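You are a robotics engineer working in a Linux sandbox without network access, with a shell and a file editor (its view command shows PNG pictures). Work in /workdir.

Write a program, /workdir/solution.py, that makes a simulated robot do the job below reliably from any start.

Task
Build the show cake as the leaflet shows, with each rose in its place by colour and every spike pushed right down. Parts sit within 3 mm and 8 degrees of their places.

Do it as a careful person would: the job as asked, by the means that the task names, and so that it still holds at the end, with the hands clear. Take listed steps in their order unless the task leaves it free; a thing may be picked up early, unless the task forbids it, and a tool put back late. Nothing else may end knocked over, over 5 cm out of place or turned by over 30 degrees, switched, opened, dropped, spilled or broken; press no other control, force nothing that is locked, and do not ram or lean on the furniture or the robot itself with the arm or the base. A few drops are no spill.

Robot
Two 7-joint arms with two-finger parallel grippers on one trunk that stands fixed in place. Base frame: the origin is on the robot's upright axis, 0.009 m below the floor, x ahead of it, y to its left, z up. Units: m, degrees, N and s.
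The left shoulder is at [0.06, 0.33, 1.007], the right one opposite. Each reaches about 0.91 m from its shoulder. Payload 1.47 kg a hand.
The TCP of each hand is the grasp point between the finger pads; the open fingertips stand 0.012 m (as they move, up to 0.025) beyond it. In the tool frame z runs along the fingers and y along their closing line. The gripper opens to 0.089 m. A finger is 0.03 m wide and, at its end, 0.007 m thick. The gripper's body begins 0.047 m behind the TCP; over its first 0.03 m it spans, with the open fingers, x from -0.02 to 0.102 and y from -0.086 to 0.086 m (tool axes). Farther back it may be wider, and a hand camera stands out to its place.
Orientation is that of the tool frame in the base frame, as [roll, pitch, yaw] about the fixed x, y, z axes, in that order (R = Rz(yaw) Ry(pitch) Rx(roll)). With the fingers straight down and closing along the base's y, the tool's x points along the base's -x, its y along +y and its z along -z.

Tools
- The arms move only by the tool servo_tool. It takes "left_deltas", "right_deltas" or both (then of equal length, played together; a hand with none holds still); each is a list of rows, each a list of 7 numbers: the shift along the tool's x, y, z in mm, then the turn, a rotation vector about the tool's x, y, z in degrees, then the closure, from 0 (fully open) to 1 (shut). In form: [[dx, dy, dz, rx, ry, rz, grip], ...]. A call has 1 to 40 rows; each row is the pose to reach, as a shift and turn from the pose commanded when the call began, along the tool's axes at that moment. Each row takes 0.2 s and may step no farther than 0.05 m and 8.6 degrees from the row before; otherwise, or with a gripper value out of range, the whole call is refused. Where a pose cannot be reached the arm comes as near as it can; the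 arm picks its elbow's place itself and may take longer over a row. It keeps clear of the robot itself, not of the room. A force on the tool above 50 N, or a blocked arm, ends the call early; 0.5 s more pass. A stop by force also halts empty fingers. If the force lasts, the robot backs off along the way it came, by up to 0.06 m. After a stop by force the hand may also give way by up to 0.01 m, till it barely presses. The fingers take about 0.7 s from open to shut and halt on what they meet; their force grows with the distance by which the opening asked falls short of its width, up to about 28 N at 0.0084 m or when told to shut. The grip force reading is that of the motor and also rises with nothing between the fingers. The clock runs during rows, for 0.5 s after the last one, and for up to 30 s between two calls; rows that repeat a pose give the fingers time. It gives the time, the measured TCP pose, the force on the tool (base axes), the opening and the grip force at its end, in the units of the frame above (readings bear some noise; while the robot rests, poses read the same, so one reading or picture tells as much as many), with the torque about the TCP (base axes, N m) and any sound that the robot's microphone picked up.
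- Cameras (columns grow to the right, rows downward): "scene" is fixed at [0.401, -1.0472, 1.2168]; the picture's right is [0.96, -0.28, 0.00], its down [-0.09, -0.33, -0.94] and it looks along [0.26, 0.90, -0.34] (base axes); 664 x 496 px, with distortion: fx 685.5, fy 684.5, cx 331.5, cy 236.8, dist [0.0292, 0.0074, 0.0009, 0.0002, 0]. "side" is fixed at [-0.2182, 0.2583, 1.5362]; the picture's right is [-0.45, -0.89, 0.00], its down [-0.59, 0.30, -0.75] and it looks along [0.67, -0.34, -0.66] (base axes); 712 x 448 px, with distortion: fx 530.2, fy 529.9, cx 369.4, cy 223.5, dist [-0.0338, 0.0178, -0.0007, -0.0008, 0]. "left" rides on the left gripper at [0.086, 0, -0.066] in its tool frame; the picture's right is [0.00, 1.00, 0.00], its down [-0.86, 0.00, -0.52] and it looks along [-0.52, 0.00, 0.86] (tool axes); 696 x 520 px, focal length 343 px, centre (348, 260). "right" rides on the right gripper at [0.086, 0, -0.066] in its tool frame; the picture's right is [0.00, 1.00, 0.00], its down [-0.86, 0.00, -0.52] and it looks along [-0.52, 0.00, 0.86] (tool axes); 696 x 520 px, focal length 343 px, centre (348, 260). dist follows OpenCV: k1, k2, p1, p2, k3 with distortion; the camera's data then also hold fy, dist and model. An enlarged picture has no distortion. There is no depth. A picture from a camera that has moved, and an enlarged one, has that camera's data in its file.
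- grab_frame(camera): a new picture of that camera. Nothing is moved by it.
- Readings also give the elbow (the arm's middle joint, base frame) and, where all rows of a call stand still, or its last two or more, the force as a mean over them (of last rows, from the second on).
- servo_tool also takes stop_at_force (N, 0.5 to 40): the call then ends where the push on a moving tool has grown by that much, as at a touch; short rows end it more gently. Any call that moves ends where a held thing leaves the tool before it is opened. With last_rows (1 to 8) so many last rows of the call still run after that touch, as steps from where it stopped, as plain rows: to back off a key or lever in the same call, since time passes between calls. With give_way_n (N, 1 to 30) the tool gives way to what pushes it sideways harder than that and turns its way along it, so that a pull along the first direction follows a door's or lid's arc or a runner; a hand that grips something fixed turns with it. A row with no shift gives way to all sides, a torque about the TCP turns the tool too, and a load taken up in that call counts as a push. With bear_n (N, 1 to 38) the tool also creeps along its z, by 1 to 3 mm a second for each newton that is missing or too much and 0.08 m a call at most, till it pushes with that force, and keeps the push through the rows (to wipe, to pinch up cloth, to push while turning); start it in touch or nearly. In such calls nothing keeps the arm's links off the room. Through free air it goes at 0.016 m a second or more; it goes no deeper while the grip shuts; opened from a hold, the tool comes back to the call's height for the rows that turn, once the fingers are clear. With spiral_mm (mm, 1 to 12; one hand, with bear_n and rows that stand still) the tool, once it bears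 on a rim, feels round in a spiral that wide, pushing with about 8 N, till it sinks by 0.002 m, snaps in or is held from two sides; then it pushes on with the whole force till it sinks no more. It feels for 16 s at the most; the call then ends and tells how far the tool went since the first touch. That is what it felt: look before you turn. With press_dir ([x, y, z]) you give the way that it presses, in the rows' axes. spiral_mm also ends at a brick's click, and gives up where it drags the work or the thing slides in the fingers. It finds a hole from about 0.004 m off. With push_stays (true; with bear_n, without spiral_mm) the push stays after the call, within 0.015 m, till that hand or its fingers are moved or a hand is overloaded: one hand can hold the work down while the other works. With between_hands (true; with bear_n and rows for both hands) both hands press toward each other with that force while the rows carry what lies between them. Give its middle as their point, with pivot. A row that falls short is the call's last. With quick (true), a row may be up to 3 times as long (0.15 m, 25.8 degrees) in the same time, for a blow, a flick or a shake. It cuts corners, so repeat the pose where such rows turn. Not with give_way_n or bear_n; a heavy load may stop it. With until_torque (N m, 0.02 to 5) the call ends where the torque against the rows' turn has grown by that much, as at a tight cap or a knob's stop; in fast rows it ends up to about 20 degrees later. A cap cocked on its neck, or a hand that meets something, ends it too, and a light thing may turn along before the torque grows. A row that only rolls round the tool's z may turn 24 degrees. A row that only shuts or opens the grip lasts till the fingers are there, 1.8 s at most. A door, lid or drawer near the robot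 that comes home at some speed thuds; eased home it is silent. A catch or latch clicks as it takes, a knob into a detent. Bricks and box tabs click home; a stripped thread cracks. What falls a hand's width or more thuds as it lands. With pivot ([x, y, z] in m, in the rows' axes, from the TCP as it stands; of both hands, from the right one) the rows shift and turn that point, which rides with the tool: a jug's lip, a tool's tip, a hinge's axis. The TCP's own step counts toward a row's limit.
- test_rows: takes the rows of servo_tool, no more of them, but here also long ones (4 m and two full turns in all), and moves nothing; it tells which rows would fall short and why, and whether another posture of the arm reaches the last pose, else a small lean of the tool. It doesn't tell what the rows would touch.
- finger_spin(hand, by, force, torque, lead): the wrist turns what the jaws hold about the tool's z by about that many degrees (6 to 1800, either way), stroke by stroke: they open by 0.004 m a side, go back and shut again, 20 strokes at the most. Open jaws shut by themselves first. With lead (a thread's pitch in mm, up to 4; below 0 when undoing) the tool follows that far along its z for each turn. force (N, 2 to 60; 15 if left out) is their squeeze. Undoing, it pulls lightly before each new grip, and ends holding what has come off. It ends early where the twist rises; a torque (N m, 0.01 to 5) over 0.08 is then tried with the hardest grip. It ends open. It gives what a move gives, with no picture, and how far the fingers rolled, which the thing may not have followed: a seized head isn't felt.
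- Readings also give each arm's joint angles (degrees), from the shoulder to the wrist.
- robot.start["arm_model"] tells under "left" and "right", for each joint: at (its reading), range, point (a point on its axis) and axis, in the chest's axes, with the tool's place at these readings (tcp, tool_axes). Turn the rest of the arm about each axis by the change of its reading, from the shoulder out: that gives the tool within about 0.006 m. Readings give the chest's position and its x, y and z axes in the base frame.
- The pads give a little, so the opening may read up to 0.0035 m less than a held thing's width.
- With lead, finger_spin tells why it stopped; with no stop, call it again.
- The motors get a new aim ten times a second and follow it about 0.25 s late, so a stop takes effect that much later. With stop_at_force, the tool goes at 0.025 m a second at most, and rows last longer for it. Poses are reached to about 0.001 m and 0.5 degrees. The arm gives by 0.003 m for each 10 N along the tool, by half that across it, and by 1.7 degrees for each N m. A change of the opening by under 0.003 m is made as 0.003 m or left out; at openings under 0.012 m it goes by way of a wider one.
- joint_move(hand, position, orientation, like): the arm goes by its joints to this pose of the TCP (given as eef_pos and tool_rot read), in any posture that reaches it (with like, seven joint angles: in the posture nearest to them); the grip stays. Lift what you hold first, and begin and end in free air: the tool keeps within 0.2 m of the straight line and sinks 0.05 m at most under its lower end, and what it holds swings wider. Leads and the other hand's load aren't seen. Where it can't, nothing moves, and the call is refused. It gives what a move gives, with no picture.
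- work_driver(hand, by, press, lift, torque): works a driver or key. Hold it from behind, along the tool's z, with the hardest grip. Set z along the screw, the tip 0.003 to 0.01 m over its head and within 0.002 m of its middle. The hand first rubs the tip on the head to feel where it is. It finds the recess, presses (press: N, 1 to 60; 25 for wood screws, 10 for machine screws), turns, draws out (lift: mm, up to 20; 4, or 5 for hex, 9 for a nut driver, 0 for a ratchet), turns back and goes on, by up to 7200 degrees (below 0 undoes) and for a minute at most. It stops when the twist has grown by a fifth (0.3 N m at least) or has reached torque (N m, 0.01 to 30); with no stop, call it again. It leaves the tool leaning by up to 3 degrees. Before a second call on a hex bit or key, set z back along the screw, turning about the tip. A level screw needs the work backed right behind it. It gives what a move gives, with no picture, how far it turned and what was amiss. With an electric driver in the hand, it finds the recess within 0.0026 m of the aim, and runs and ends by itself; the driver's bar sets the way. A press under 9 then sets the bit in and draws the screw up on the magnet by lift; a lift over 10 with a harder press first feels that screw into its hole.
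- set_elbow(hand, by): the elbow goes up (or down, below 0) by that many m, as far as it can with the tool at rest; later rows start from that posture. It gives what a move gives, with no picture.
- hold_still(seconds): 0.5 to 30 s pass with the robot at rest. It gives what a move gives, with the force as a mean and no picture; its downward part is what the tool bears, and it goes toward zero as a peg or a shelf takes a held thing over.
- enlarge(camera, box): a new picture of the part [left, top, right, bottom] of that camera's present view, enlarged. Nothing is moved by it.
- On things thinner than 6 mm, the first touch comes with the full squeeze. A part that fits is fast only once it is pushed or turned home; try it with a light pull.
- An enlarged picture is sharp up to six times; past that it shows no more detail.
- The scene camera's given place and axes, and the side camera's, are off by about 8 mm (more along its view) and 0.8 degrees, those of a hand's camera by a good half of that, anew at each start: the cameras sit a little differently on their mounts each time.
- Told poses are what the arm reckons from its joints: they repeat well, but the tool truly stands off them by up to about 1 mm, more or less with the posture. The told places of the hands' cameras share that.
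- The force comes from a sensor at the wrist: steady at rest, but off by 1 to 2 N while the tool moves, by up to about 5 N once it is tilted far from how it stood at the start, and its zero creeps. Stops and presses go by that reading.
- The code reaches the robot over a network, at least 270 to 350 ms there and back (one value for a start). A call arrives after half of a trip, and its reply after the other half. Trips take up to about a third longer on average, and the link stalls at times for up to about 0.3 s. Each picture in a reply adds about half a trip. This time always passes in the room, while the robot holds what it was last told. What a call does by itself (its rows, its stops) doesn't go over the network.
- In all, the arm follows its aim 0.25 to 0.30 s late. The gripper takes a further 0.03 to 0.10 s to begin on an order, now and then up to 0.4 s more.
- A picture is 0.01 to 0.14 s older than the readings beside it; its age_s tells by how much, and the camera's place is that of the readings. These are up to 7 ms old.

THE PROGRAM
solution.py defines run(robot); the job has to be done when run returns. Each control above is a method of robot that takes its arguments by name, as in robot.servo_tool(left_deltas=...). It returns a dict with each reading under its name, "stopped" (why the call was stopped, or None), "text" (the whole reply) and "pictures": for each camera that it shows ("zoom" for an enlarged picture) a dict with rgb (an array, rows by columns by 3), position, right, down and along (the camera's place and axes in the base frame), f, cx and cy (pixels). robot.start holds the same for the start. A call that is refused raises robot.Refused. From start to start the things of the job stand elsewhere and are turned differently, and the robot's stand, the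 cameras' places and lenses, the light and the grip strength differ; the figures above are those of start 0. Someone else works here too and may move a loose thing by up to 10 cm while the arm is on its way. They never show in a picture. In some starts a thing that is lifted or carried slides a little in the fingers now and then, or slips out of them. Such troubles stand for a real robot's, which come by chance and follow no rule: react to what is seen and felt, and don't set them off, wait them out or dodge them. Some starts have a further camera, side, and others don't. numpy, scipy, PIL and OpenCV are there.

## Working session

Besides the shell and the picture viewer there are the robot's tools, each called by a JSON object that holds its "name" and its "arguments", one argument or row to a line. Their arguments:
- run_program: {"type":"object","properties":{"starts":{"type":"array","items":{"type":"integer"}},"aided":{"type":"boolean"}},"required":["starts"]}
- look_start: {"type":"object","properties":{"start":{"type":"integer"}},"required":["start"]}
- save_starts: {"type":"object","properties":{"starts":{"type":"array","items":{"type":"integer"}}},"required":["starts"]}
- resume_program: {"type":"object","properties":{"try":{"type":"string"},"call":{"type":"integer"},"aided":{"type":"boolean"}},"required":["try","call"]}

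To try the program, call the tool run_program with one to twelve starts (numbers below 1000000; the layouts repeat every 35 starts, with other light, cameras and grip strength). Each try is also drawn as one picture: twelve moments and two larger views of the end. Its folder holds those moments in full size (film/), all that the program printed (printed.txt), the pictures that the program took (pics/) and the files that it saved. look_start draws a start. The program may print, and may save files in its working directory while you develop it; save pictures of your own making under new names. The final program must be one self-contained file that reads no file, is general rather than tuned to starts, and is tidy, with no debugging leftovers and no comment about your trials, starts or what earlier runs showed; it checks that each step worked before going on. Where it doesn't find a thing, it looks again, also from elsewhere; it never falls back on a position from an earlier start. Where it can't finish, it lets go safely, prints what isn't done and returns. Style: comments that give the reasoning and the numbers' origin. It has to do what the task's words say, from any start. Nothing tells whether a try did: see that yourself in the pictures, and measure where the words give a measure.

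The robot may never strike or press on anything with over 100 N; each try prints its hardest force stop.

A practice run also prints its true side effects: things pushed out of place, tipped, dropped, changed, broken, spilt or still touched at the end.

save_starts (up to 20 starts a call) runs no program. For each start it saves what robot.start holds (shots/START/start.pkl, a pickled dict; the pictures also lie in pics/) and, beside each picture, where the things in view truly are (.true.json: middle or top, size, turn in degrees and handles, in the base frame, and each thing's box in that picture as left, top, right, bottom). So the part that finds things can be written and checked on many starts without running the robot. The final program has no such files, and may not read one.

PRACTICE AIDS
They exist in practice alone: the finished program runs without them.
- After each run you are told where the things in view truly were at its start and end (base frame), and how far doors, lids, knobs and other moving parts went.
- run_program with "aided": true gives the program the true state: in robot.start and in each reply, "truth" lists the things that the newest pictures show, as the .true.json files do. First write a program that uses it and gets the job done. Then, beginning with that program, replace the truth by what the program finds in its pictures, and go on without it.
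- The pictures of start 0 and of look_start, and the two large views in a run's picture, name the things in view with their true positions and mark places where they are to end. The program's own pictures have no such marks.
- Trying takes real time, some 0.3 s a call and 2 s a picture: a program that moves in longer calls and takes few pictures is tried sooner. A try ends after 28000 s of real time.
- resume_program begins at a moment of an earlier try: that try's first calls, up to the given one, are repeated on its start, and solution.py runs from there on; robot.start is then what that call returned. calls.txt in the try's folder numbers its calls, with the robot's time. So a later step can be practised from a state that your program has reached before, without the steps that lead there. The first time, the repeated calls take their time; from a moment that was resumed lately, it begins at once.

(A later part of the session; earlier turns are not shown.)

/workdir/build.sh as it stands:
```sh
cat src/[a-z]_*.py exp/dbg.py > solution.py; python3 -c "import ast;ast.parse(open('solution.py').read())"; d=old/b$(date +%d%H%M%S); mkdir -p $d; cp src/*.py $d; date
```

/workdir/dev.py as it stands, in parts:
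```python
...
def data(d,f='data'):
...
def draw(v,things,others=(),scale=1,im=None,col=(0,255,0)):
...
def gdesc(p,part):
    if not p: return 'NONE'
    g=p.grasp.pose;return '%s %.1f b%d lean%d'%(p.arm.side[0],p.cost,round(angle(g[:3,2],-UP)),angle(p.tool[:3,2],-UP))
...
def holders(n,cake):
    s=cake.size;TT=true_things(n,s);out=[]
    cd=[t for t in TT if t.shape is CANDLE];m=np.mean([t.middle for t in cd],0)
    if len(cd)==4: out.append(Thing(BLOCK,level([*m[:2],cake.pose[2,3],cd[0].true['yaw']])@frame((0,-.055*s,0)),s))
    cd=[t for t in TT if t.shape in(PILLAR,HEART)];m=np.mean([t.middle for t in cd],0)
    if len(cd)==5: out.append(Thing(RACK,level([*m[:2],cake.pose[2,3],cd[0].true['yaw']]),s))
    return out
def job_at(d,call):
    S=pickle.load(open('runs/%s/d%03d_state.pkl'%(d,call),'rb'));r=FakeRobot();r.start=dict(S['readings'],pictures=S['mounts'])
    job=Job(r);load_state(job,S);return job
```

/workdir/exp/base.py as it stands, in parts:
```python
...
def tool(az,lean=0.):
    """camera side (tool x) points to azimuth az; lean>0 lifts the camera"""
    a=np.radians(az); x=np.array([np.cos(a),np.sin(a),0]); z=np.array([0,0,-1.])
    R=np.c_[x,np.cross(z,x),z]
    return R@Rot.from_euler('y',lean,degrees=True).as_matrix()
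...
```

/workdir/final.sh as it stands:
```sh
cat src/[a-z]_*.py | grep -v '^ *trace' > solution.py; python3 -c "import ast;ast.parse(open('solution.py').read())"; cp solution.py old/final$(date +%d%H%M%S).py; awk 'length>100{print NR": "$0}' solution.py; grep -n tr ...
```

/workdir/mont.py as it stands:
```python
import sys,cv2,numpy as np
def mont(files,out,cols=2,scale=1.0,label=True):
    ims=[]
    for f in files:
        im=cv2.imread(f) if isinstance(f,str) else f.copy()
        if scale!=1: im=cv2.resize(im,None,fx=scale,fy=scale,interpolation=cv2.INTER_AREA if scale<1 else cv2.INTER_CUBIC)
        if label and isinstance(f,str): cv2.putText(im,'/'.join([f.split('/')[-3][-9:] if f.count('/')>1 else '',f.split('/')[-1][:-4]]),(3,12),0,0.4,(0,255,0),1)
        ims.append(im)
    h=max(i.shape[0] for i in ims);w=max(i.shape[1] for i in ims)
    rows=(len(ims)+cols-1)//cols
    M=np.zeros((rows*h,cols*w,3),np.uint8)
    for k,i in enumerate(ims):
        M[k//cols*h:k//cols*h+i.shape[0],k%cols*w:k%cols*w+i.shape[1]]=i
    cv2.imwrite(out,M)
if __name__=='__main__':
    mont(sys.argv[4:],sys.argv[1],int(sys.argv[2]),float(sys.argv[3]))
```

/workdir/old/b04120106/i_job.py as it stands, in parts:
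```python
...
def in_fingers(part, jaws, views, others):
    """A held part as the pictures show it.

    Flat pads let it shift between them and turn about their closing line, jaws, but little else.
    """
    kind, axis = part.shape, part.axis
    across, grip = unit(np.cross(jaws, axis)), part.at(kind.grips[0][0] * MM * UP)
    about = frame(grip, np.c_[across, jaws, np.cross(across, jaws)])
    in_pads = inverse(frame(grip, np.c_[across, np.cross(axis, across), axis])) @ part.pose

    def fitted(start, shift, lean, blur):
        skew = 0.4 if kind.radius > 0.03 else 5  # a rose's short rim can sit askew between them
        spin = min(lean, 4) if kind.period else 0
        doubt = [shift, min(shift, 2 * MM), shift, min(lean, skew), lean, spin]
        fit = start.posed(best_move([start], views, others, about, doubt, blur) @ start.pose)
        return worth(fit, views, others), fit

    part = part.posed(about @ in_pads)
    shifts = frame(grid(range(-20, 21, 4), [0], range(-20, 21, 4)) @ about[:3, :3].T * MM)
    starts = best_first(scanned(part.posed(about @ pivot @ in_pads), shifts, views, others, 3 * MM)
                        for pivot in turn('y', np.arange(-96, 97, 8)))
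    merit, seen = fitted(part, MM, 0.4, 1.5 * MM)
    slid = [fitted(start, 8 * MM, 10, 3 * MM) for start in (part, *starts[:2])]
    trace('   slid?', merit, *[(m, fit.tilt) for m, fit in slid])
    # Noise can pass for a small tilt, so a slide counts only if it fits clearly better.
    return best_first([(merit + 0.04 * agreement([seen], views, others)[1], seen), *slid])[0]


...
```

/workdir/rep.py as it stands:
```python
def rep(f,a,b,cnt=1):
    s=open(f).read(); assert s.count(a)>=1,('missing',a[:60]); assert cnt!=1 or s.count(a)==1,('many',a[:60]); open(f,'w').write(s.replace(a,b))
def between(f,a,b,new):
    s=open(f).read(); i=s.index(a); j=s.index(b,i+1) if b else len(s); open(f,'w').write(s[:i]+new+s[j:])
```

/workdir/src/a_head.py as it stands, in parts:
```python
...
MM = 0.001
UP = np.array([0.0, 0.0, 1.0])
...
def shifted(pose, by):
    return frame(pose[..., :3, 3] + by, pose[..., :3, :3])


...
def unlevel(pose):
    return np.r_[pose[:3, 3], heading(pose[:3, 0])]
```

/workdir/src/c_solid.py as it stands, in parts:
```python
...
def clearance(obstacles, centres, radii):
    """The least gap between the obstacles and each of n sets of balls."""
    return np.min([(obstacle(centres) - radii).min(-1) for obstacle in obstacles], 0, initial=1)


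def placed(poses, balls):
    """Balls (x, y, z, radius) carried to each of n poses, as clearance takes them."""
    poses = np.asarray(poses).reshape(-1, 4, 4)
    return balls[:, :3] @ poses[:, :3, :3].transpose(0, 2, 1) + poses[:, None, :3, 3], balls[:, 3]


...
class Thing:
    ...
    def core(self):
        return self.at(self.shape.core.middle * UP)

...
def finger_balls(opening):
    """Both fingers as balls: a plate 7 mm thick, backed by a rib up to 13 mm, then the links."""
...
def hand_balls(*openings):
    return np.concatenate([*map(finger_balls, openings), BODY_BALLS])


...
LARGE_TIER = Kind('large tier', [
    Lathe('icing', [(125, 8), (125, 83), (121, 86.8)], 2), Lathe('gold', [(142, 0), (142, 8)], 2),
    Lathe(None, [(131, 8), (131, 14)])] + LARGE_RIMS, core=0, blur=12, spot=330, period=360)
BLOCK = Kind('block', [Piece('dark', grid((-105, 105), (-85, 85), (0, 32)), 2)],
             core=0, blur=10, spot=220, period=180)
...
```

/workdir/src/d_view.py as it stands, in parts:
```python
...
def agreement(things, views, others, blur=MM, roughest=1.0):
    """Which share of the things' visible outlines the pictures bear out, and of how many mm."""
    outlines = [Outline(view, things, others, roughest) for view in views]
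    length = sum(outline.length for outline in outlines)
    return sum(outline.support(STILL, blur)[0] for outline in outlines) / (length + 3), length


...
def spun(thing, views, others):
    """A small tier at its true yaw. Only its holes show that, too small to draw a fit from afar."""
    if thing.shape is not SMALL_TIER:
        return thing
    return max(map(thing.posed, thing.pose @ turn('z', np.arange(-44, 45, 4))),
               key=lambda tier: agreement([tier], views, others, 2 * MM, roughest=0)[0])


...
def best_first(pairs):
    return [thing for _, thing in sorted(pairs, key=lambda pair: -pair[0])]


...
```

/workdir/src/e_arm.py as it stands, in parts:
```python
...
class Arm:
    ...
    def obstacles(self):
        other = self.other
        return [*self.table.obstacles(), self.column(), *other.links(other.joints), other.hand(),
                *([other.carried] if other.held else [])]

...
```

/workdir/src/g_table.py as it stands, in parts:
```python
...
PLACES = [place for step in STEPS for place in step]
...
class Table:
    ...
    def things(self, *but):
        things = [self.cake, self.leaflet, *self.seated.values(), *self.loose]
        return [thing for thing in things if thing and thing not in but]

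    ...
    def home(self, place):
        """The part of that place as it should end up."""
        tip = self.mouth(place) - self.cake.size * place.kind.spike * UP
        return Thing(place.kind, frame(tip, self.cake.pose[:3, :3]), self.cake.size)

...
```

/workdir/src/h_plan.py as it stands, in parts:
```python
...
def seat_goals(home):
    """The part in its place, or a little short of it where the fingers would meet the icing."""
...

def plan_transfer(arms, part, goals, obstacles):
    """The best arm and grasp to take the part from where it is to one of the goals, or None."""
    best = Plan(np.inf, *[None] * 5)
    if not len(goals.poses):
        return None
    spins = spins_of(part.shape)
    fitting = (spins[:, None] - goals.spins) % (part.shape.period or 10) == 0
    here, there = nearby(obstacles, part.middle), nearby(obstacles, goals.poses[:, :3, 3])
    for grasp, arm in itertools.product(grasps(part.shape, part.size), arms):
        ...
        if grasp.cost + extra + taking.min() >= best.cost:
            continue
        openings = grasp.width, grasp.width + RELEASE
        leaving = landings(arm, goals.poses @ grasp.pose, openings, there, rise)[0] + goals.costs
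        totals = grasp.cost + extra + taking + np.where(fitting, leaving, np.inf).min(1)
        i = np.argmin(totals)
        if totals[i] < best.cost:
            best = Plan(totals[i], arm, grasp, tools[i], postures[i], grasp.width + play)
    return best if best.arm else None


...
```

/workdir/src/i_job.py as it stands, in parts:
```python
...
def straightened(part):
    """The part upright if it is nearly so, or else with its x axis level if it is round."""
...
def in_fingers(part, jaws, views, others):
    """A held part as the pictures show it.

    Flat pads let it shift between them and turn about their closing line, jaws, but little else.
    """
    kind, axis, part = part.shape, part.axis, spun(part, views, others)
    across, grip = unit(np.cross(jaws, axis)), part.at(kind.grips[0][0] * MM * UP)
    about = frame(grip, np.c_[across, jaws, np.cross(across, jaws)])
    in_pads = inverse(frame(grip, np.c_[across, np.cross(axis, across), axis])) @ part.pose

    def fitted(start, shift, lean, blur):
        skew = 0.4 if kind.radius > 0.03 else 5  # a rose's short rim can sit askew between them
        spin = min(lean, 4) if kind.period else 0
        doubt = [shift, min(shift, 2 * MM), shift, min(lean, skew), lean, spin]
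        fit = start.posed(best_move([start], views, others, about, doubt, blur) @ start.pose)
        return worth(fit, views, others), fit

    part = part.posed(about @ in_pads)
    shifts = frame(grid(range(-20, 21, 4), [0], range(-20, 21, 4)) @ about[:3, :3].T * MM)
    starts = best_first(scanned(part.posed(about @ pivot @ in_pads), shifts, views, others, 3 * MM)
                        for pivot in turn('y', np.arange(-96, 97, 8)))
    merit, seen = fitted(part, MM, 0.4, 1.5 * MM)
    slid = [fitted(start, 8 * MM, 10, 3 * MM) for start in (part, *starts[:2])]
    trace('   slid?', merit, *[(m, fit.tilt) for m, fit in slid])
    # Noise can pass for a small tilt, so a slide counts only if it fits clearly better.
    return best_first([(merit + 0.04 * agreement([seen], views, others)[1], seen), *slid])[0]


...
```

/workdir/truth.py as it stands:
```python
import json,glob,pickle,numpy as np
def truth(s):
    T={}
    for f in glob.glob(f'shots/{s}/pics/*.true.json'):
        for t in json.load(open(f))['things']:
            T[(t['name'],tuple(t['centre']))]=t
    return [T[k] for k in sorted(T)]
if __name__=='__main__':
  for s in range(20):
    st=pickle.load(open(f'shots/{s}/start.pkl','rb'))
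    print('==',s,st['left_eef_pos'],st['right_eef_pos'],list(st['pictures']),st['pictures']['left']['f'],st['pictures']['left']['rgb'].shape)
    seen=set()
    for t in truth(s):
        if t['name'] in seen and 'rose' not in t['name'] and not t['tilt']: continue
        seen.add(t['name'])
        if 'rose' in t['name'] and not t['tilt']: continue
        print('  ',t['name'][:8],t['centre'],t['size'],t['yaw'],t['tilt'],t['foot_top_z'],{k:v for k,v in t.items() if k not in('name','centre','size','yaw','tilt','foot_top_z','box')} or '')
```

```bash
cd /workdir && cat > e1.py <<'E'
from rep import *
f='src/i_job.py'
rep(f,"kind, axis, part = part.shape, part.axis, spun(part, views, others)","kind, axis = part.shape, part.axis")
rep(f,"""    return best_first([(merit + 0.04 * agreement([seen], views, others)[1], seen), *slid])[0]
""","""    seen = best_first([(merit + 0.04 * agreement([seen], views, others)[1], seen), *slid])[0]
    return spun(seen, views, others)
""")
E
python3 e1.py; for s in 107 112; do grep -v "^   spot\|^found\|redness" runs/030_start$s/log.txt | grep -B11 "SETBACK" | grep -v "joint" | cut -c1-130; done; grep -c "met something" runs/0[123]*/printed.txt | grep -v ":0"
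```

```text
inspect @198 red rose r:0.85/129 r:0.81/126 [-1.2 -1.0 0.8] 64.98 61.29
plan rose 2 (red rose) right [0.317 -0.430 0.745] tilt61 cost 1.95 beta23 lean37 open 39.56
      #199 t362/343 r servo [0.305 -0.483 0.877] lean18 w39.5 [0.1 -1.0 0.1] 
last @202 red rose r:0.78/95 [-0.3 -2.2 0.0]
      #203 t369/347 r servo [0.308 -0.449 0.796] lean37 w39.5 [0.3 -1.5 -0.1] 
      #204 t372/350 r servo [0.308 -0.448 0.776] lean37 w39.5 [-0.4 -1.7 0.0] STOP stopped in row 9 (right hand): the force on the
      #205 t374/352 r servo [0.308 -0.448 0.805] lean37 w39.5 [0.3 -1.5 -0.3] 
SETBACK the fingers met something over the red rose
plan rose 4 (red rose) right [0.499 -0.589 0.741] tilt0 cost 0.58 beta0 lean0 open 40.04
      #79 t137/141 r servo [0.557 -0.540 0.872] lean34 w40.0 [0.600 -0.200 0.700] 
last @82 red rose r:0.79/98 [0.4 1.0 0.0]
      #83 t144/146 r servo [0.499 -0.588 0.801] lean0 w40.0 [-0.2 0.0 0.4] 
      #84 t147/148 r servo [0.499 -0.588 0.767] lean0 w40.0 [-0.2 0.0 0.2] 
      #85 t150/149 r servo [0.499 -0.588 0.767] lean0 w28.4 [-0.3 -0.1 0.1] 
      #86 t153/152 r servo [0.498 -0.589 0.809] lean0 w28.4 [-0.5 0.1 0.1] 
SETBACK the red rose has left the right hand
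--
inspect @251 red rose r:0.81/137 r:0.79/124 [-0.2 -0.0 1.1] 57.37 61.36
plan rose 2 (red rose) right [0.449 -0.517 0.731] tilt61 cost 2.11 beta0 lean61 open 40.04
      #252 t473/427 r servo [0.465 -0.547 0.875] lean17 w40.5 [-1.1 0.1 -0.4] 
last @255 red rose r:0.86/111 [0.2 -0.0 0.0]
      #256 t480/431 r servo [0.442 -0.542 0.779] lean61 w40.5 [-1.8 0.4 0.4] 
      #257 t482/433 r servo [0.442 -0.542 0.764] lean61 w40.5 [-1.9 0.7 0.9] STOP stopped in row 8 (right hand): the force on the 
      #258 t484/434 r servo [0.441 -0.542 0.788] lean60 w40.5 [-2.0 0.5 0.4] 
SETBACK the fingers met something over the red rose
--
inspect @297 red rose r:0.79/124 r:0.85/133 [-0.1 -0.3 1.3] 60.74 60.96
plan rose 2 (red rose) right [0.449 -0.517 0.731] tilt60 cost 2.47 beta-36 lean24 open 40.04
      #298 t554/489 r servo [0.494 -0.471 0.863] lean32 w40.0 [0.0 -0.6 0.8] 
last @301 red rose r:0.84/125 [0.4 0.2 0.0]
      #302 t559/493 r servo [0.442 -0.544 0.784] lean24 w40.0 [-1.2 0.3 -0.4] 
      #303 t562/495 r servo [0.442 -0.544 0.762] lean24 w40.0 [-1.1 0.0 -0.3] STOP stopped in row 10 (right hand): the force on th
      #304 t564/496 r servo [0.442 -0.544 0.792] lean24 w40.0 [-1.2 0.1 -0.5] 
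SETBACK the fingers met something over the red rose
runs/013_start9/printed.txt:1
runs/016_start43/printed.txt:1
runs/029_start120/printed.txt:1
runs/030_start107/printed.txt:1
runs/030_start112/printed.txt:2
```

```bash
cd /workdir && cat > t4.py <<'E'
from dev import *
ims=[]
for d,fs in(('030_start107',('d198_inspect','d202_last')),('030_start112',('d251_inspect','d255_last','d301_last')),('016_start43',())):
  for f in fs:
    D=data('runs/'+d,f);t=D['things'][0];B=[x for x in D['others'] if x.shape is BLOCK][0];cake=[x for x in D['others'] if x.shape is LARGE_TIER][0]
    print(d,unlevel(B.pose),unlevel(holders(int(d[9:]),cake)[0].pose),B(t.core[None]))
    for v in D['views']: ims.append(cv2.resize(draw(v,[t,B],D['others']),(440,330)))
ims+=[0*ims[0]]*(8-len(ims))
cv2.imwrite('v/a.jpg',np.vstack([np.hstack(ims[:4]),np.hstack(ims[4:8])]))
E
python3 t4.py; grep -n "" runs/030_start112/calls.txt | sed -n '257,259p' | cut -c1-400
```

```text
030_start107 [  0.44   -0.481   0.735 104.452] [  0.441  -0.481   0.735 -75.   ] [0.03]
030_start107 [  0.44   -0.481   0.735 104.452] [  0.441  -0.481   0.735 -75.   ] [0.031]
030_start112 [ 0.561 -0.439  0.721 90.091] [  0.562  -0.439   0.721 -90.   ] [0.031]
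030_start112 [ 0.561 -0.439  0.721 90.091] [  0.562  -0.439   0.721 -90.   ] [0.031]
030_start112 [ 0.561 -0.438  0.721 90.017] [  0.562  -0.439   0.721 -90.   ] [0.031]
257:257 482.8 s servo_tool
258:258 484.5 s servo_tool
259:259 485.8 s joint_move
```

View /workdir/v/a.jpg

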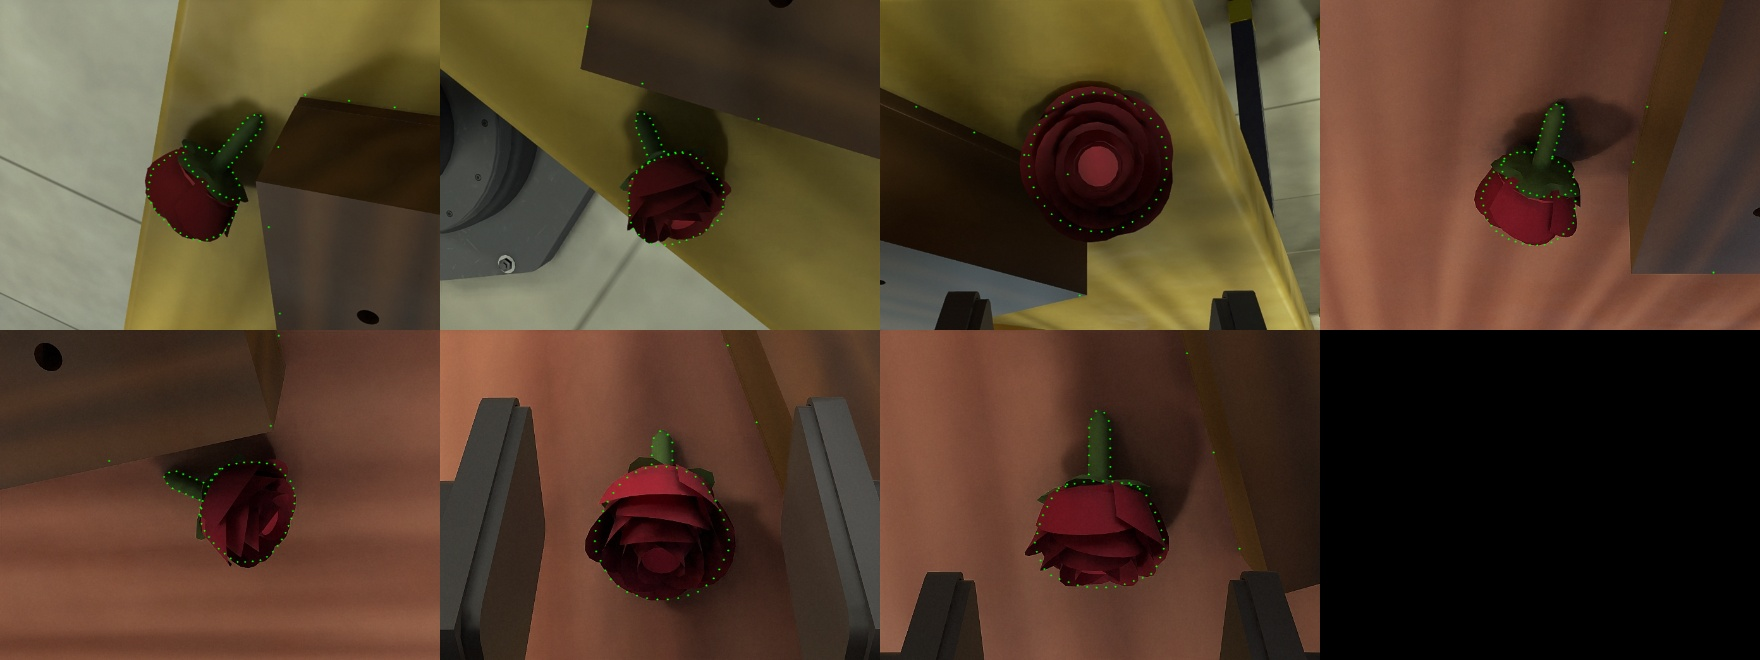

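```bash
cd /workdir && cat > t4.py <<'E'
from dev import *
import re
for d,c in(('030_start107',198),('030_start112',251),('029_start120',167)):
    st=max(int(f[-13:-10]) for f in glob.glob(f'runs/{d}/d???_state.pkl') if int(f[-13:-10])<=c)
    job=job_at(d,st);T=job.table;D=data('runs/'+d,'d%03d_inspect'%c);part=straightened(D['things'][0]);T.loose=[x for x in D['others'] if isinstance(x.shape,Kind) and x.foot<T.height+.05 and x.shape is not LARGE_TIER]+[part]
    place=[p for p in PLACES if p.name.startswith('rose 2')][0]
    p=plan_transfer(job.arms,part,seat_goals(T.home(place)),T.obstacles(part));print(d,gdesc(p,part),p.tool[:3,3],p.opening)
    H=np.arange(0,40,3)
    for x in T.things(part):
      for o in(p.opening,p.opening-4*MM):
        g=clearance([x],*placed(shifted(p.tool,H[:,None]*MM*UP),hand_balls(o)))/MM
        if g.min()<10: print('  ',x.shape.name,g.round(1))
E
python3 t4.py; grep -B4 SETBACK runs/029_start120/log.txt | cut -c1-120
```

```text
030_start107 r 2.0 b24 lean37 [ 0.308 -0.446  0.763] 0.039557157636695185
   block [ 1.4  1.4  1.4  1.4  1.4  1.4  2.2  3.8  5.4  6.2  8.6  8.9 11.  12.1]
   block [ 2.7  2.7  2.7  2.7  2.7  2.7  2.7  4.9  5.1  7.5  8.4  9.9 11.6 12.4]
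030_start112 r 2.1 b0 lean61 [ 0.441 -0.542  0.746] 0.0400364124617578
   block [1.2 1.2 1.2 1.2 1.2 1.2 2.2 2.2 3.  5.5 6.1 6.8 6.8 9.4]
   block [3.  3.  3.  3.  3.  3.  3.  4.  4.  5.8 7.9 7.9 8.6 9.2]
029_start120 r 5.4 b84 lean30 [ 0.522 -0.226  0.757] 0.03669371807892352
   large tier [9.2 9.2 9.2 9.2 9.2 9.2 9.2 9.2 9.2 9.2 9.2 9.2 9.2 9.2]
last @172 red rose r:0.83/91 [0.5 0.1 0.0]
      #173 t334/276 r servo [0.523 -0.226 0.791] lean30 w37.8 [-0.2 -0.3 -0.2] 
      #174 t336/277 r servo [0.523 -0.226 0.773] lean30 w37.8 [0.2 -0.3 -0.2] STOP stopped in row 9 (right hand): the fo
      #175 t338/278 r servo [0.523 -0.227 0.799] lean30 w37.8 [0.1 -0.5 0.0] 
SETBACK the fingers met something over the red rose
```

```bash
cd /workdir && cat > e1.py <<'E'
from rep import *
f='src/h_plan.py'
rep(f,"def plan_transfer(",'''def balanced(plan, obstacles):
    """The plan with its fingers opened less, if their backs would all but graze something."""
    def room(opening):
        outside = clearance(obstacles, *placed(plan.tool, finger_balls(opening)))[0]
        return min(outside, (opening - plan.grasp.width) / 3)

    return plan._replace(opening=max(plan.opening - np.arange(4) * MM, key=room))


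def plan_transfer(''')
rep(f,"return best if best.arm else None","return balanced(best, here) if best.arm else None")
E
python3 e1.py; python3 t4.py | grep -v "^  "; sh final.sh; python3 lint.py; sh build.sh;  python3 -c "print([(n,n%35) for n in (111,115,112,117,118,119,121,123,124,141)])"
```

```text
030_start107 r 2.0 b24 lean37 [ 0.308 -0.446  0.763] 0.03655715763669518
030_start112 r 2.1 b0 lean61 [ 0.441 -0.542  0.746] 0.037036412461757796
029_start120 r 5.4 b84 lean30 [ 0.522 -0.226  0.757] 0.03569371807892352
  2214  13591 107773 solution.py
unused def run
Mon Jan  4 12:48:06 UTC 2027
[(111, 6), (115, 10), (112, 7), (117, 12), (118, 13), (119, 14), (121, 16), (123, 18), (124, 19), (141, 1)]
```

{"name": "run_program", "arguments": {
  "starts": [111,115,112,117,118,119,121,123,124,141]
}}

```text
start 111: the program ran to its end; ended at 278 s after 262 calls; force stops 0; side effects: none; picture: runs/031_start111/film.png
truly, at the start (base frame, m): large cake tier middle [0.514, -0.063, 0.765], turned -77.0 degrees; cake pillar middle [0.633, 0.319, 0.777], turned -46.0 degrees; cake pillar middle [0.668, 0.283, 0.777], turned -46.0 degrees; cake pillar middle [0.703, 0.247, 0.777], turned -46.0 degrees; cake pillar middle [0.738, 0.211, 0.777], turned -46.0 degrees; pink rose middle [0.633, -0.334, 0.755], turned -106.0 degrees; red rose middle [0.601, -0.262, 0.742], turned 55.0 degrees; yellow rose middle [0.48, -0.407, 0.742], turned -52.0 degrees; red rose middle [0.679, -0.379, 0.755], turned 104.0 degrees; pink rose middle [0.714, -0.244, 0.755], turned -88.0 degrees; small cake tier middle [0.412, 0.335, 0.768], turned 139.0 degrees; cake candle middle [0.761, -0.292, 0.778], turned -106.0 degrees; cake candle middle [0.748, -0.341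, 0.778], turned -106.0 degrees; cake candle middle [0.734, -0.389, 0.778], turned -106.0 degrees; cake candle middle [0.72, -0.437, 0.778], turned -106.0 degrees; heart topper middle [0.599, 0.355, 0.771], turned -46.0 degrees
truly, at the end (base frame, m): large cake tier middle [0.514, -0.063, 0.765], turned -77.0 degrees; cake pillar middle [0.633, 0.319, 0.777], turned -46.0 degrees; cake pillar middle [0.668, 0.283, 0.777], turned -46.0 degrees; cake pillar middle [0.703, 0.247, 0.777], turned -46.0 degrees; cake pillar middle [0.738, 0.211, 0.777], turned -46.0 degrees; pink rose middle [0.633, -0.334, 0.755], turned -106.0 degrees; red rose middle [0.601, -0.262, 0.742], turned 55.0 degrees; yellow rose middle [0.414, -0.085, 0.809], turned -3.0 degrees; red rose middle [0.679, -0.379, 0.755], turned 104.0 degrees; pink rose middle [0.714, -0.244, 0.755], turned -88.0 degrees; small cake tier middle [0.412, 0.335, 0.768], turned 139.0 degrees; cake candle middle [0.761, -0.292, 0.778], turned -106.0 degrees; cake candle middle [0.748, -0.341, 0.778], turned -106.0 degrees; cake candle middle [0.734, -0.389, 0.778], turned -106.0 degrees; cake candle middle [0.72, -0.437, 0.778], turned -106.0 degrees; heart topper middle [0.599, 0.355, 0.771], turned -46.0 degrees
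Setback: the left arm finds no way out.
Setback: the left arm finds no way out.
Setback: the left arm finds no way out.
Setback: the left arm finds no way out.
Setback: the left arm finds no way out.
Setback: the left arm finds no way out.
Setback: the left arm finds no way out.
Setback: the left arm finds no way out.
Setback: the left arm finds no way out.
Setback: the left arm finds no way out.
Setback: the left arm finds no way out.
Setback: the left arm finds no way out.
Setback: the right arm finds no way out.
Not done: rose 1 (pink rose), rose 2 (red rose), rose 4 (red rose), rose 5 (pink rose), pillar 1, pillar 2, pillar 3, pillar 4, the small tier, the heart, candle 1, candle 2, candle 3, candle 4

start 115: the program ran to its end; ended at 1351 s after 609 calls; force stops 0; side effects: none; picture: runs/031_start115/film.png
truly, at the start (base frame, m): large cake tier middle [0.549, 0.027, 0.765], turned -91.0 degrees; cake pillar middle [0.723, 0.367, 0.776], turned -85.0 degrees; cake pillar middle [0.728, 0.319, 0.776], turned -85.0 degrees; cake pillar middle [0.732, 0.27, 0.776], turned -85.0 degrees; cake pillar middle [0.737, 0.221, 0.776], turned -85.0 degrees; pink rose middle [0.536, -0.249, 0.755], turned -94.0 degrees; red rose middle [0.54, -0.19, 0.755], turned -24.0 degrees; yellow rose middle [0.461, -0.373, 0.742], turned 62.0 degrees; red rose middle [0.608, -0.414, 0.742], turned -113.0 degrees; pink rose middle [0.593, -0.224, 0.755], turned -174.0 degrees; small cake tier middle [0.534, 0.287, 0.767], turned 1.0 degrees; cake candle middle [0.651, -0.184, 0.777], turned -94.0 degrees; cake candle middle [0.648, -0.233, 0.777], turned -94.0 degrees; cake candle middle [0.644, -0.282, 0.777], turned -94.0 degrees; cake candle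 middle [0.641, -0.331, 0.777], turned -94.0 degrees; heart topper middle [0.719, 0.416, 0.771], turned -85.0 degrees
truly, at the end (base frame, m): large cake tier middle [0.549, 0.027, 0.765], turned -91.0 degrees; cake pillar middle [0.503, -0.018, 0.829], turned -165.0 degrees; cake pillar middle [0.595, -0.019, 0.829], turned -146.0 degrees; cake pillar middle [0.596, 0.072, 0.829], turned -126.0 degrees; cake pillar middle [0.504, 0.074, 0.829], turned -55.0 degrees; pink rose middle [0.498, -0.058, 0.808], turned -95.0 degrees; red rose middle [0.462, -0.021, 0.808], turned -26.0 degrees; yellow rose middle [0.45, 0.03, 0.808], turned 81.0 degrees; red rose middle [0.464, 0.079, 0.808], turned -105.0 degrees; pink rose middle [0.501, 0.115, 0.808], turned -175.0 degrees; small cake tier middle [0.549, 0.027, 0.911], turned -1.0 degrees; cake candle middle [0.584, 0.027, 0.954], turned -35.0 degrees; cake candle middle [0.55, 0.062, 0.954], turned -65.0 degrees; cake candle middle [0.549, -0.008, 0.954], turned 54.0 degrees; cake candle middle [0.515, 0.027, 0.954], turned -5.0 degrees; heart topper middle [0.55, 0.027, 0.973], turned -89.0 degrees
The cake is built.

start 112: the program ran to its end; ended at 1335 s after 624 calls; force stops 0; side effects: none; picture: runs/031_start112/film.png
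truly, at the start (base frame, m): large cake tier middle [0.483, -0.139, 0.763], turned -105.0 degrees; cake pillar middle [0.736, 0.168, 0.774], turned -91.0 degrees; cake pillar middle [0.735, 0.118, 0.774], turned -91.0 degrees; cake pillar middle [0.734, 0.069, 0.774], turned -91.0 degrees; cake pillar middle [0.733, 0.02, 0.774], turned -91.0 degrees; pink rose middle [0.506, -0.439, 0.753], turned -90.0 degrees; red rose middle [0.506, -0.38, 0.753], turned -20.0 degrees; yellow rose middle [0.328, -0.537, 0.74], turned 13.0 degrees; red rose middle [0.499, -0.589, 0.74], turned -103.0 degrees; pink rose middle [0.561, -0.41, 0.753], turned -170.0 degrees; small cake tier middle [0.561, 0.146, 0.765], turned 51.0 degrees; cake candle middle [0.616, -0.365, 0.776], turned -90.0 degrees; cake candle middle [0.616, -0.415, 0.776], turned -90.0 degrees; cake candle middle [0.616, -0.464, 0.776], turned -90.0 degrees; cake candle middle [0.616, -0.513, 0.776], turned -90.0 degrees; heart topper middle [0.737, 0.217, 0.769], turned -91.0 degrees
truly, at the end (base frame, m): large cake tier middle [0.483, -0.139, 0.763], turned -105.0 degrees; cake pillar middle [0.451, -0.083, 0.827], turned -127.0 degrees; cake pillar middle [0.427, -0.171, 0.827], turned -127.0 degrees; cake pillar middle [0.516, -0.196, 0.827], turned -137.0 degrees; cake pillar middle [0.54, -0.107, 0.827], turned -86.0 degrees; pink rose middle [0.412, -0.21, 0.806], turned -32.0 degrees; red rose middle [0.412, -0.068, 0.806], turned 29.0 degrees; yellow rose middle [0.387, -0.113, 0.806], turned 148.0 degrees; red rose middle [0.386, -0.165, 0.806], turned -41.0 degrees; pink rose middle [0.458, -0.043, 0.806], turned -120.0 degrees; small cake tier middle [0.484, -0.139, 0.91], turned -15.0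 degrees; cake candle middle [0.518, -0.148, 0.953], turned 25.0 degrees; cake candle middle [0.476, -0.173, 0.953], turned -45.0 degrees; cake candle middle [0.493, -0.105, 0.954], turned 148.0 degrees; cake candle middle [0.45, -0.13, 0.953], turned -94.0 degrees; heart topper middle [0.484, -0.139, 0.972], turned -105.0 degrees
The cake is built.

start 117: the program ran to its end; ended at 1298 s after 626 calls; force stops 0; side effects: none; picture: runs/031_start117/film.png
truly, at the start (base frame, m): large cake tier middle [0.443, -0.032, 0.771], turned -93.0 degrees; cake pillar middle [0.572, 0.315, 0.782], turned -101.0 degrees; cake pillar middle [0.562, 0.265, 0.782], turned -101.0 degrees; cake pillar middle [0.553, 0.215, 0.782], turned -101.0 degrees; cake pillar middle [0.543, 0.165, 0.782], turned -101.0 degrees; pink rose middle [0.34, -0.321, 0.76], turned -96.0 degrees; red rose middle [0.347, -0.26, 0.76], turned -26.0 degrees; yellow rose middle [0.334, -0.381, 0.76], turned 44.0 degrees; red rose middle [0.394, -0.357, 0.76], turned 114.0 degrees; pink rose middle [0.58, -0.323, 0.737], turned 13.0 degrees; small cake tier middle [0.4, 0.227, 0.773], turned -7.0 degrees; cake candle middle [0.462, -0.257, 0.784], turned -96.0 degrees; cake candle middle [0.457, -0.307, 0.784], turned -96.0 degrees; cake candle middle [0.451, -0.358, 0.784], turned -96.0 degrees; cake candle middle [0.446, -0.409, 0.784], turned -96.0 degrees; heart topper middle [0.582, 0.365, 0.777], turned -101.0 degrees
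truly, at the end (base frame, m): large cake tier middle [0.443, -0.032, 0.771], turned -93.0 degrees; cake pillar middle [0.398, 0.017, 0.837], turned -174.0 degrees; cake pillar middle [0.393, -0.077, 0.837], turned -127.0 degrees; cake pillar middle [0.493, 0.013, 0.837], turned -147.0 degrees; cake pillar middle [0.488, -0.082, 0.837], turned -144.0 degrees; pink rose middle [0.387, -0.119, 0.815], turned -38.0 degrees; red rose middle [0.35, -0.079, 0.815], turned 2.0 degrees; yellow rose middle [0.339, -0.027, 0.815], turned 152.0 degrees; red rose middle [0.355, 0.024, 0.815], turned 122.0 degrees; pink rose middle [0.395, 0.06, 0.815], turned -49.0 degrees; small cake tier middle [0.443, -0.033, 0.923], turned -3.0 degrees; cake candle middle [0.407, -0.031, 0.967], turned 12.0 degrees; cake candle middle [0.445, 0.004, 0.967], turned 132.0 degrees; cake candle middle [0.479, -0.034, 0.967], turned 31.0 degrees; cake candle middle [0.441, -0.069, 0.967], turned 152.0 degrees; heart topper middle [0.443, -0.033, 0.987], turned -92.0 degrees
The cake is built.

start 118: the program ran to its end; ended at 1366 s after 655 calls; force stops 0; side effects: none; picture: runs/031_start118/film.png
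truly, at the start (base frame, m): large cake tier middle [0.498, -0.061, 0.769], turned -98.0 degrees; cake pillar middle [0.6, 0.322, 0.781], turned -83.0 degrees; cake pillar middle [0.607, 0.269, 0.781], turned -83.0 degrees; cake pillar middle [0.614, 0.217, 0.781], turned -83.0 degrees; cake pillar middle [0.62, 0.164, 0.781], turned -83.0 degrees; pink rose middle [0.432, -0.336, 0.758], turned -121.0 degrees; red rose middle [0.529, -0.259, 0.758], turned 100.0 degrees; yellow rose middle [0.399, -0.39, 0.758], turned 19.0 degrees; red rose middle [0.466, -0.394, 0.758], turned 89.0 degrees; pink rose middle [0.572, -0.427, 0.744], turned -146.0 degrees; small cake tier middle [0.409, 0.244, 0.771], turned -75.0 degrees; cake candle middle [0.575, -0.33, 0.783], turned -121.0 degrees; cake candle middle [0.547, -0.375, 0.783], turned -121.0 degrees; cake candle middle [0.52, -0.42, 0.783], turned -121.0 degrees; cake candle middle [0.492, -0.466, 0.783], turned -121.0 degrees; heart topper middle [0.593, 0.375, 0.776], turned -83.0 degrees
truly, at the end (base frame, m): large cake tier middle [0.498, -0.061, 0.769], turned -98.0 degrees; cake pillar middle [0.442, -0.103, 0.838], turned -90.0 degrees; cake pillar middle [0.54, -0.117, 0.838], turned -101.0 degrees; cake pillar middle [0.554, -0.019, 0.838], turned -120.0 degrees; cake pillar middle [0.456, -0.005, 0.838], turned -90.0 degrees; pink rose middle [0.457, 0.039, 0.815], turned -82.0 degrees; red rose middle [0.412, 0.006, 0.815], turned 161.0 degrees; yellow rose middle [0.391, -0.046, 0.815], turned 19.0 degrees; red rose middle [0.398, -0.101, 0.815], turned 140.0 degrees; pink rose middle [0.432, -0.146, 0.815], turned -143.0 degrees; small cake tier middle [0.497, -0.06, 0.927], turned -98.0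 degrees; cake candle middle [0.46, -0.055, 0.974], turned -40.0 degrees; cake candle middle [0.503, -0.023, 0.974], turned -110.0 degrees; cake candle middle [0.535, -0.065, 0.974], turned -28.0 degrees; cake candle middle [0.492, -0.098, 0.974], turned 80.0 degrees; heart topper middle [0.498, -0.06, 0.994], turned -98.0 degrees
The cake is built.

start 119: the program ran to its end; ended at 1394 s after 671 calls; force stops 0; side effects: none; picture: runs/031_start119/film.png
truly, at the start (base frame, m): large cake tier middle [0.521, -0.016, 0.768], turned -82.0 degrees; cake pillar middle [0.665, 0.394, 0.78], turned -83.0 degrees; cake pillar middle [0.671, 0.342, 0.78], turned -83.0 degrees; cake pillar middle [0.677, 0.29, 0.78], turned -83.0 degrees; cake pillar middle [0.684, 0.238, 0.78], turned -83.0 degrees; pink rose middle [0.41, -0.361, 0.733], turned 106.0 degrees; red rose middle [0.39, -0.227, 0.733], turned 60.0 degrees; yellow rose middle [0.451, -0.415, 0.733], turned -175.0 degrees; red rose middle [0.659, -0.339, 0.757], turned 127.0 degrees; pink rose middle [0.651, -0.276, 0.757], turned -163.0 degrees; small cake tier middle [0.413, 0.272, 0.77], turned 127.0 degrees; cake candle middle [0.704, -0.222, 0.781], turned -83.0 degrees; cake candle middle [0.71, -0.274, 0.781], turned -83.0 degrees; cake candle middle [0.717, -0.326, 0.781], turned -83.0 degrees; cake candle middle [0.723, -0.378, 0.781], turned -83.0 degrees; heart topper middle [0.659, 0.446, 0.774], turned -83.0 degrees
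truly, at the end (base frame, m): large cake tier middle [0.521, -0.016, 0.768], turned -82.0 degrees; cake pillar middle [0.467, 0.026, 0.836], turned -166.0 degrees; cake pillar middle [0.48, -0.071, 0.836], turned -165.0 degrees; cake pillar middle [0.564, 0.04, 0.836], turned -136.0 degrees; cake pillar middle [0.577, -0.057, 0.836], turned -135.0 degrees; pink rose middle [0.456, 0.069, 0.814], turned -128.0 degrees; red rose middle [0.422, 0.024, 0.814], turned 115.0 degrees; yellow rose middle [0.415, -0.03, 0.814], turned -97.0 degrees; red rose middle [0.437, -0.081, 0.814], turned 135.0 degrees; pink rose middle [0.481, -0.115, 0.814], turned -117.0 degrees; small cake tier middle [0.522, -0.015, 0.924], turned 98.0 degrees; cake candle middle [0.559, -0.01, 0.97], turned -45.0 degrees; cake candle middle [0.527, -0.052, 0.97], turned -134.0 degrees; cake candle middle [0.517, 0.022, 0.97], turned -125.0 degrees; cake candle middle [0.485, -0.02, 0.97], turned -6.0 degrees; heart topper middle [0.522, -0.015, 0.99], turned -82.0 degrees
The cake is built.

start 121: the program ran to its end; ended at 1322 s after 644 calls; force stops 0; side effects: none; picture: runs/031_start121/film.png
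truly, at the start (base frame, m): large cake tier middle [0.566, -0.013, 0.768], turned -101.0 degrees; cake pillar middle [0.663, 0.301, 0.779], turned -83.0 degrees; cake pillar middle [0.669, 0.254, 0.779], turned -83.0 degrees; cake pillar middle [0.674, 0.208, 0.779], turned -83.0 degrees; cake pillar middle [0.68, 0.161, 0.779], turned -83.0 degrees; pink rose middle [0.353, -0.275, 0.746], turned -143.0 degrees; red rose middle [0.337, -0.203, 0.746], turned -30.0 degrees; yellow rose middle [0.351, -0.371, 0.746], turned 119.0 degrees; red rose middle [0.508, -0.399, 0.759], turned 124.0 degrees; pink rose middle [0.514, -0.215, 0.746], turned 127.0 degrees; small cake tier middle [0.486, 0.328, 0.77], turned -48.0 degrees; cake candle middle [0.553, -0.297, 0.78], turned -86.0 degrees; cake candle middle [0.556, -0.344, 0.78], turned -86.0 degrees; cake candle middle [0.56, -0.391, 0.78], turned -86.0 degrees; cake candle middle [0.563, -0.437, 0.78], turned -86.0 degrees; heart topper middle [0.658, 0.347, 0.774], turned -83.0 degrees
truly, at the end (base frame, m): large cake tier middle [0.567, -0.013, 0.768], turned -101.0 degrees; cake pillar middle [0.515, -0.047, 0.829], turned -85.0 degrees; cake pillar middle [0.601, -0.065, 0.829], turned -114.0 degrees; cake pillar middle [0.619, 0.021, 0.829], turned -95.0 degrees; cake pillar middle [0.533, 0.039, 0.829], turned -84.0 degrees; pink rose middle [0.503, -0.085, 0.809], turned -120.0 degrees; red rose middle [0.495, 0.05, 0.809], turned 17.0 degrees; yellow rose middle [0.473, 0.006, 0.809], turned 113.0 degrees; red rose middle [0.476, -0.044, 0.809], turned 165.0 degrees; pink rose middle [0.536, 0.078, 0.809], turned 154.0 degrees; small cake tier middle [0.567, -0.013, 0.908], turned -102.0 degrees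; cake candle middle [0.6, -0.02, 0.949], turned -56.0 degrees; cake candle middle [0.561, -0.046, 0.949], turned -37.0 degrees; cake candle middle [0.574, 0.02, 0.949], turned 174.0 degrees; cake candle middle [0.535, -0.006, 0.949], turned -68.0 degrees; heart topper middle [0.567, -0.013, 0.967], turned -101.0 degrees
The cake is built.

start 123: the program ran to its end; ended at 1430 s after 664 calls; force stops 0; side effects: none; picture: runs/031_start123/film.png
truly, at the start (base frame, m): large cake tier middle [0.53, -0.047, 0.765], turned -161.0 degrees; cake pillar middle [0.675, 0.345, 0.776], turned -49.0 degrees; cake pillar middle [0.706, 0.31, 0.776], turned -49.0 degrees; cake pillar middle [0.737, 0.274, 0.776], turned -49.0 degrees; cake pillar middle [0.768, 0.239, 0.776], turned -49.0 degrees; pink rose middle [0.489, -0.333, 0.744], turned 148.0 degrees; red rose middle [0.503, -0.266, 0.744], turned 156.0 degrees; yellow rose middle [0.54, -0.427, 0.744], turned 94.0 degrees; red rose middle [0.749, -0.336, 0.756], turned 158.0 degrees; pink rose middle [0.714, -0.291, 0.756], turned -132.0 degrees; small cake tier middle [0.499, 0.27, 0.768], turned 109.0 degrees; cake candle middle [0.729, -0.225, 0.778], turned -52.0 degrees; cake candle middle [0.758, -0.262, 0.778], turned -52.0 degrees; cake candle middle [0.788, -0.299, 0.778], turned -52.0 degrees; cake candle middle [0.817, -0.336, 0.778], turned -52.0 degrees; heart topper middle [0.644, 0.381, 0.771], turned -49.0 degrees
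truly, at the end (base frame, m): large cake tier middle [0.53, -0.047, 0.765], turned -161.0 degrees; cake pillar middle [0.474, -0.019, 0.827], turned -129.0 degrees; cake pillar middle [0.586, -0.073, 0.827], turned -50.0 degrees; cake pillar middle [0.557, 0.01, 0.827], turned -100.0 degrees; cake pillar middle [0.503, -0.102, 0.827], turned -80.0 degrees; pink rose middle [0.592, 0.026, 0.807], turned 159.0 degrees; red rose middle [0.547, 0.048, 0.807], turned -134.0 degrees; yellow rose middle [0.498, 0.044, 0.807], turned 157.0 degrees; red rose middle [0.457, 0.016, 0.807], turned 156.0 degrees; pink rose middle [0.435, -0.029, 0.807], turned -49.0 degrees; small cake tier middle [0.53, -0.046, 0.906], turned 109.0 degrees; cake candle middle [0.562, -0.035, 0.947], turned 107.0 degrees; cake candle middle [0.519, -0.014, 0.947], turned -83.0 degrees; cake candle middle [0.498, -0.056, 0.947], turned -40.0 degrees; cake candle middle [0.541, -0.078, 0.947], turned 37.0 degrees; heart topper middle [0.53, -0.045, 0.966], turned -161.0 degrees
The cake is built.

start 124: the program ran to its end; ended at 1452 s after 659 calls; force stops 0; side effects: none; picture: runs/031_start124/film.png
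truly, at the start (base frame, m): large cake tier middle [0.439, -0.182, 0.765], turned -96.0 degrees; cake pillar middle [0.679, 0.111, 0.776], turned -80.0 degrees; cake pillar middle [0.687, 0.064, 0.776], turned -80.0 degrees; cake pillar middle [0.695, 0.016, 0.776], turned -80.0 degrees; cake pillar middle [0.703, -0.032, 0.776], turned -80.0 degrees; pink rose middle [0.395, -0.509, 0.755], turned -93.0 degrees; red rose middle [0.283, -0.401, 0.733], turned 36.0 degrees; yellow rose middle [0.253, -0.529, 0.737], turned 167.0 degrees; red rose middle [0.442, -0.726, 0.737], turned -1.0 degrees; pink rose middle [0.45, -0.483, 0.755], turned -173.0 degrees; small cake tier middle [0.444, 0.078, 0.767], turned -138.0 degrees; cake candle middle [0.507, -0.442, 0.777], turned -93.0 degrees; cake candle middle [0.504, -0.491, 0.777], turned -93.0 degrees; cake candle middle [0.502, -0.539, 0.777], turned -93.0 degrees; cake candle middle [0.499, -0.587, 0.777], turned -93.0 degrees; heart topper middle [0.67, 0.159, 0.771], turned -80.0 degrees
truly, at the end (base frame, m): large cake tier middle [0.439, -0.182, 0.765], turned -96.0 degrees; cake pillar middle [0.398, -0.133, 0.828], turned -147.0 degrees; cake pillar middle [0.389, -0.223, 0.828], turned -145.0 degrees; cake pillar middle [0.488, -0.142, 0.828], turned -96.0 degrees; cake pillar middle [0.479, -0.233, 0.828], turned -106.0 degrees; pink rose middle [0.399, -0.092, 0.807], turned -28.0 degrees; red rose middle [0.348, -0.223, 0.807], turned 28.0 degrees; yellow rose middle [0.341, -0.172, 0.807], turned 162.0 degrees; red rose middle [0.359, -0.124, 0.807], turned 150.0 degrees; pink rose middle [0.381, -0.262, 0.807], turned -167.0 degrees; small cake tier middle [0.438, -0.183, 0.909], turned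 -96.0 degrees; cake candle middle [0.472, -0.187, 0.952], turned -60.0 degrees; cake candle middle [0.404, -0.18, 0.952], turned -140.0 degrees; cake candle middle [0.435, -0.217, 0.952], turned -100.0 degrees; cake candle middle [0.442, -0.149, 0.952], turned 62.0 degrees; heart topper middle [0.439, -0.183, 0.97], turned -96.0 degrees
The cake is built.

start 141: the program ran to its end; ended at 1348 s after 615 calls; force stops 0; side effects: none; picture: runs/031_start141/film.png
truly, at the start (base frame, m): large cake tier middle [0.567, 0.112, 0.777], turned -87.0 degrees; cake pillar middle [0.539, 0.476, 0.788], turned -57.0 degrees; cake pillar middle [0.564, 0.437, 0.788], turned -57.0 degrees; cake pillar middle [0.59, 0.397, 0.788], turned -57.0 degrees; cake pillar middle [0.615, 0.358, 0.788], turned -57.0 degrees; pink rose middle [0.591, -0.165, 0.768], turned -82.0 degrees; red rose middle [0.457, -0.136, 0.756], turned -164.0 degrees; yellow rose middle [0.536, -0.317, 0.756], turned 77.0 degrees; red rose middle [0.647, -0.185, 0.768], turned 128.0 degrees; pink rose middle [0.639, -0.13, 0.768], turned -162.0 degrees; small cake tier middle [0.401, 0.42, 0.78], turned 96.0 degrees; cake candle middle [0.685, -0.081, 0.79], turned -82.0 degrees; cake candle middle [0.692, -0.128, 0.79], turned -82.0 degrees; cake candle middle [0.698, -0.174, 0.79], turned -82.0 degrees; cake candle middle [0.704, -0.22, 0.79], turned -82.0 degrees; heart topper middle [0.514, 0.515, 0.783], turned -57.0 degrees
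truly, at the end (base frame, m): large cake tier middle [0.567, 0.112, 0.777], turned -87.0 degrees; cake pillar middle [0.525, 0.067, 0.839], turned -64.0 degrees; cake pillar middle [0.613, 0.071, 0.839], turned -124.0 degrees; cake pillar middle [0.522, 0.154, 0.839], turned -104.0 degrees; cake pillar middle [0.609, 0.158, 0.839], turned -95.0 degrees; pink rose middle [0.516, 0.192, 0.818], turned -97.0 degrees; red rose middle [0.483, 0.156, 0.818], turned 166.0 degrees; yellow rose middle [0.472, 0.108, 0.818], turned 78.0 degrees; red rose middle [0.487, 0.061, 0.818], turned 146.0 degrees; pink rose middle [0.524, 0.027, 0.818], turned -159.0 degrees; small cake tier middle [0.567, 0.113, 0.917], turned 92.0 degrees; cake candle middle [0.569, 0.08, 0.958], turned 18.0 degrees; cake candle middle [0.566, 0.146, 0.957], turned -161.0 degrees; cake candle middle [0.601, 0.115, 0.958], turned -89.0 degrees; cake candle middle [0.535, 0.112, 0.958], turned -50.0 degrees; heart topper middle [0.567, 0.113, 0.976], turned -87.0 degrees
The cake is built.
```

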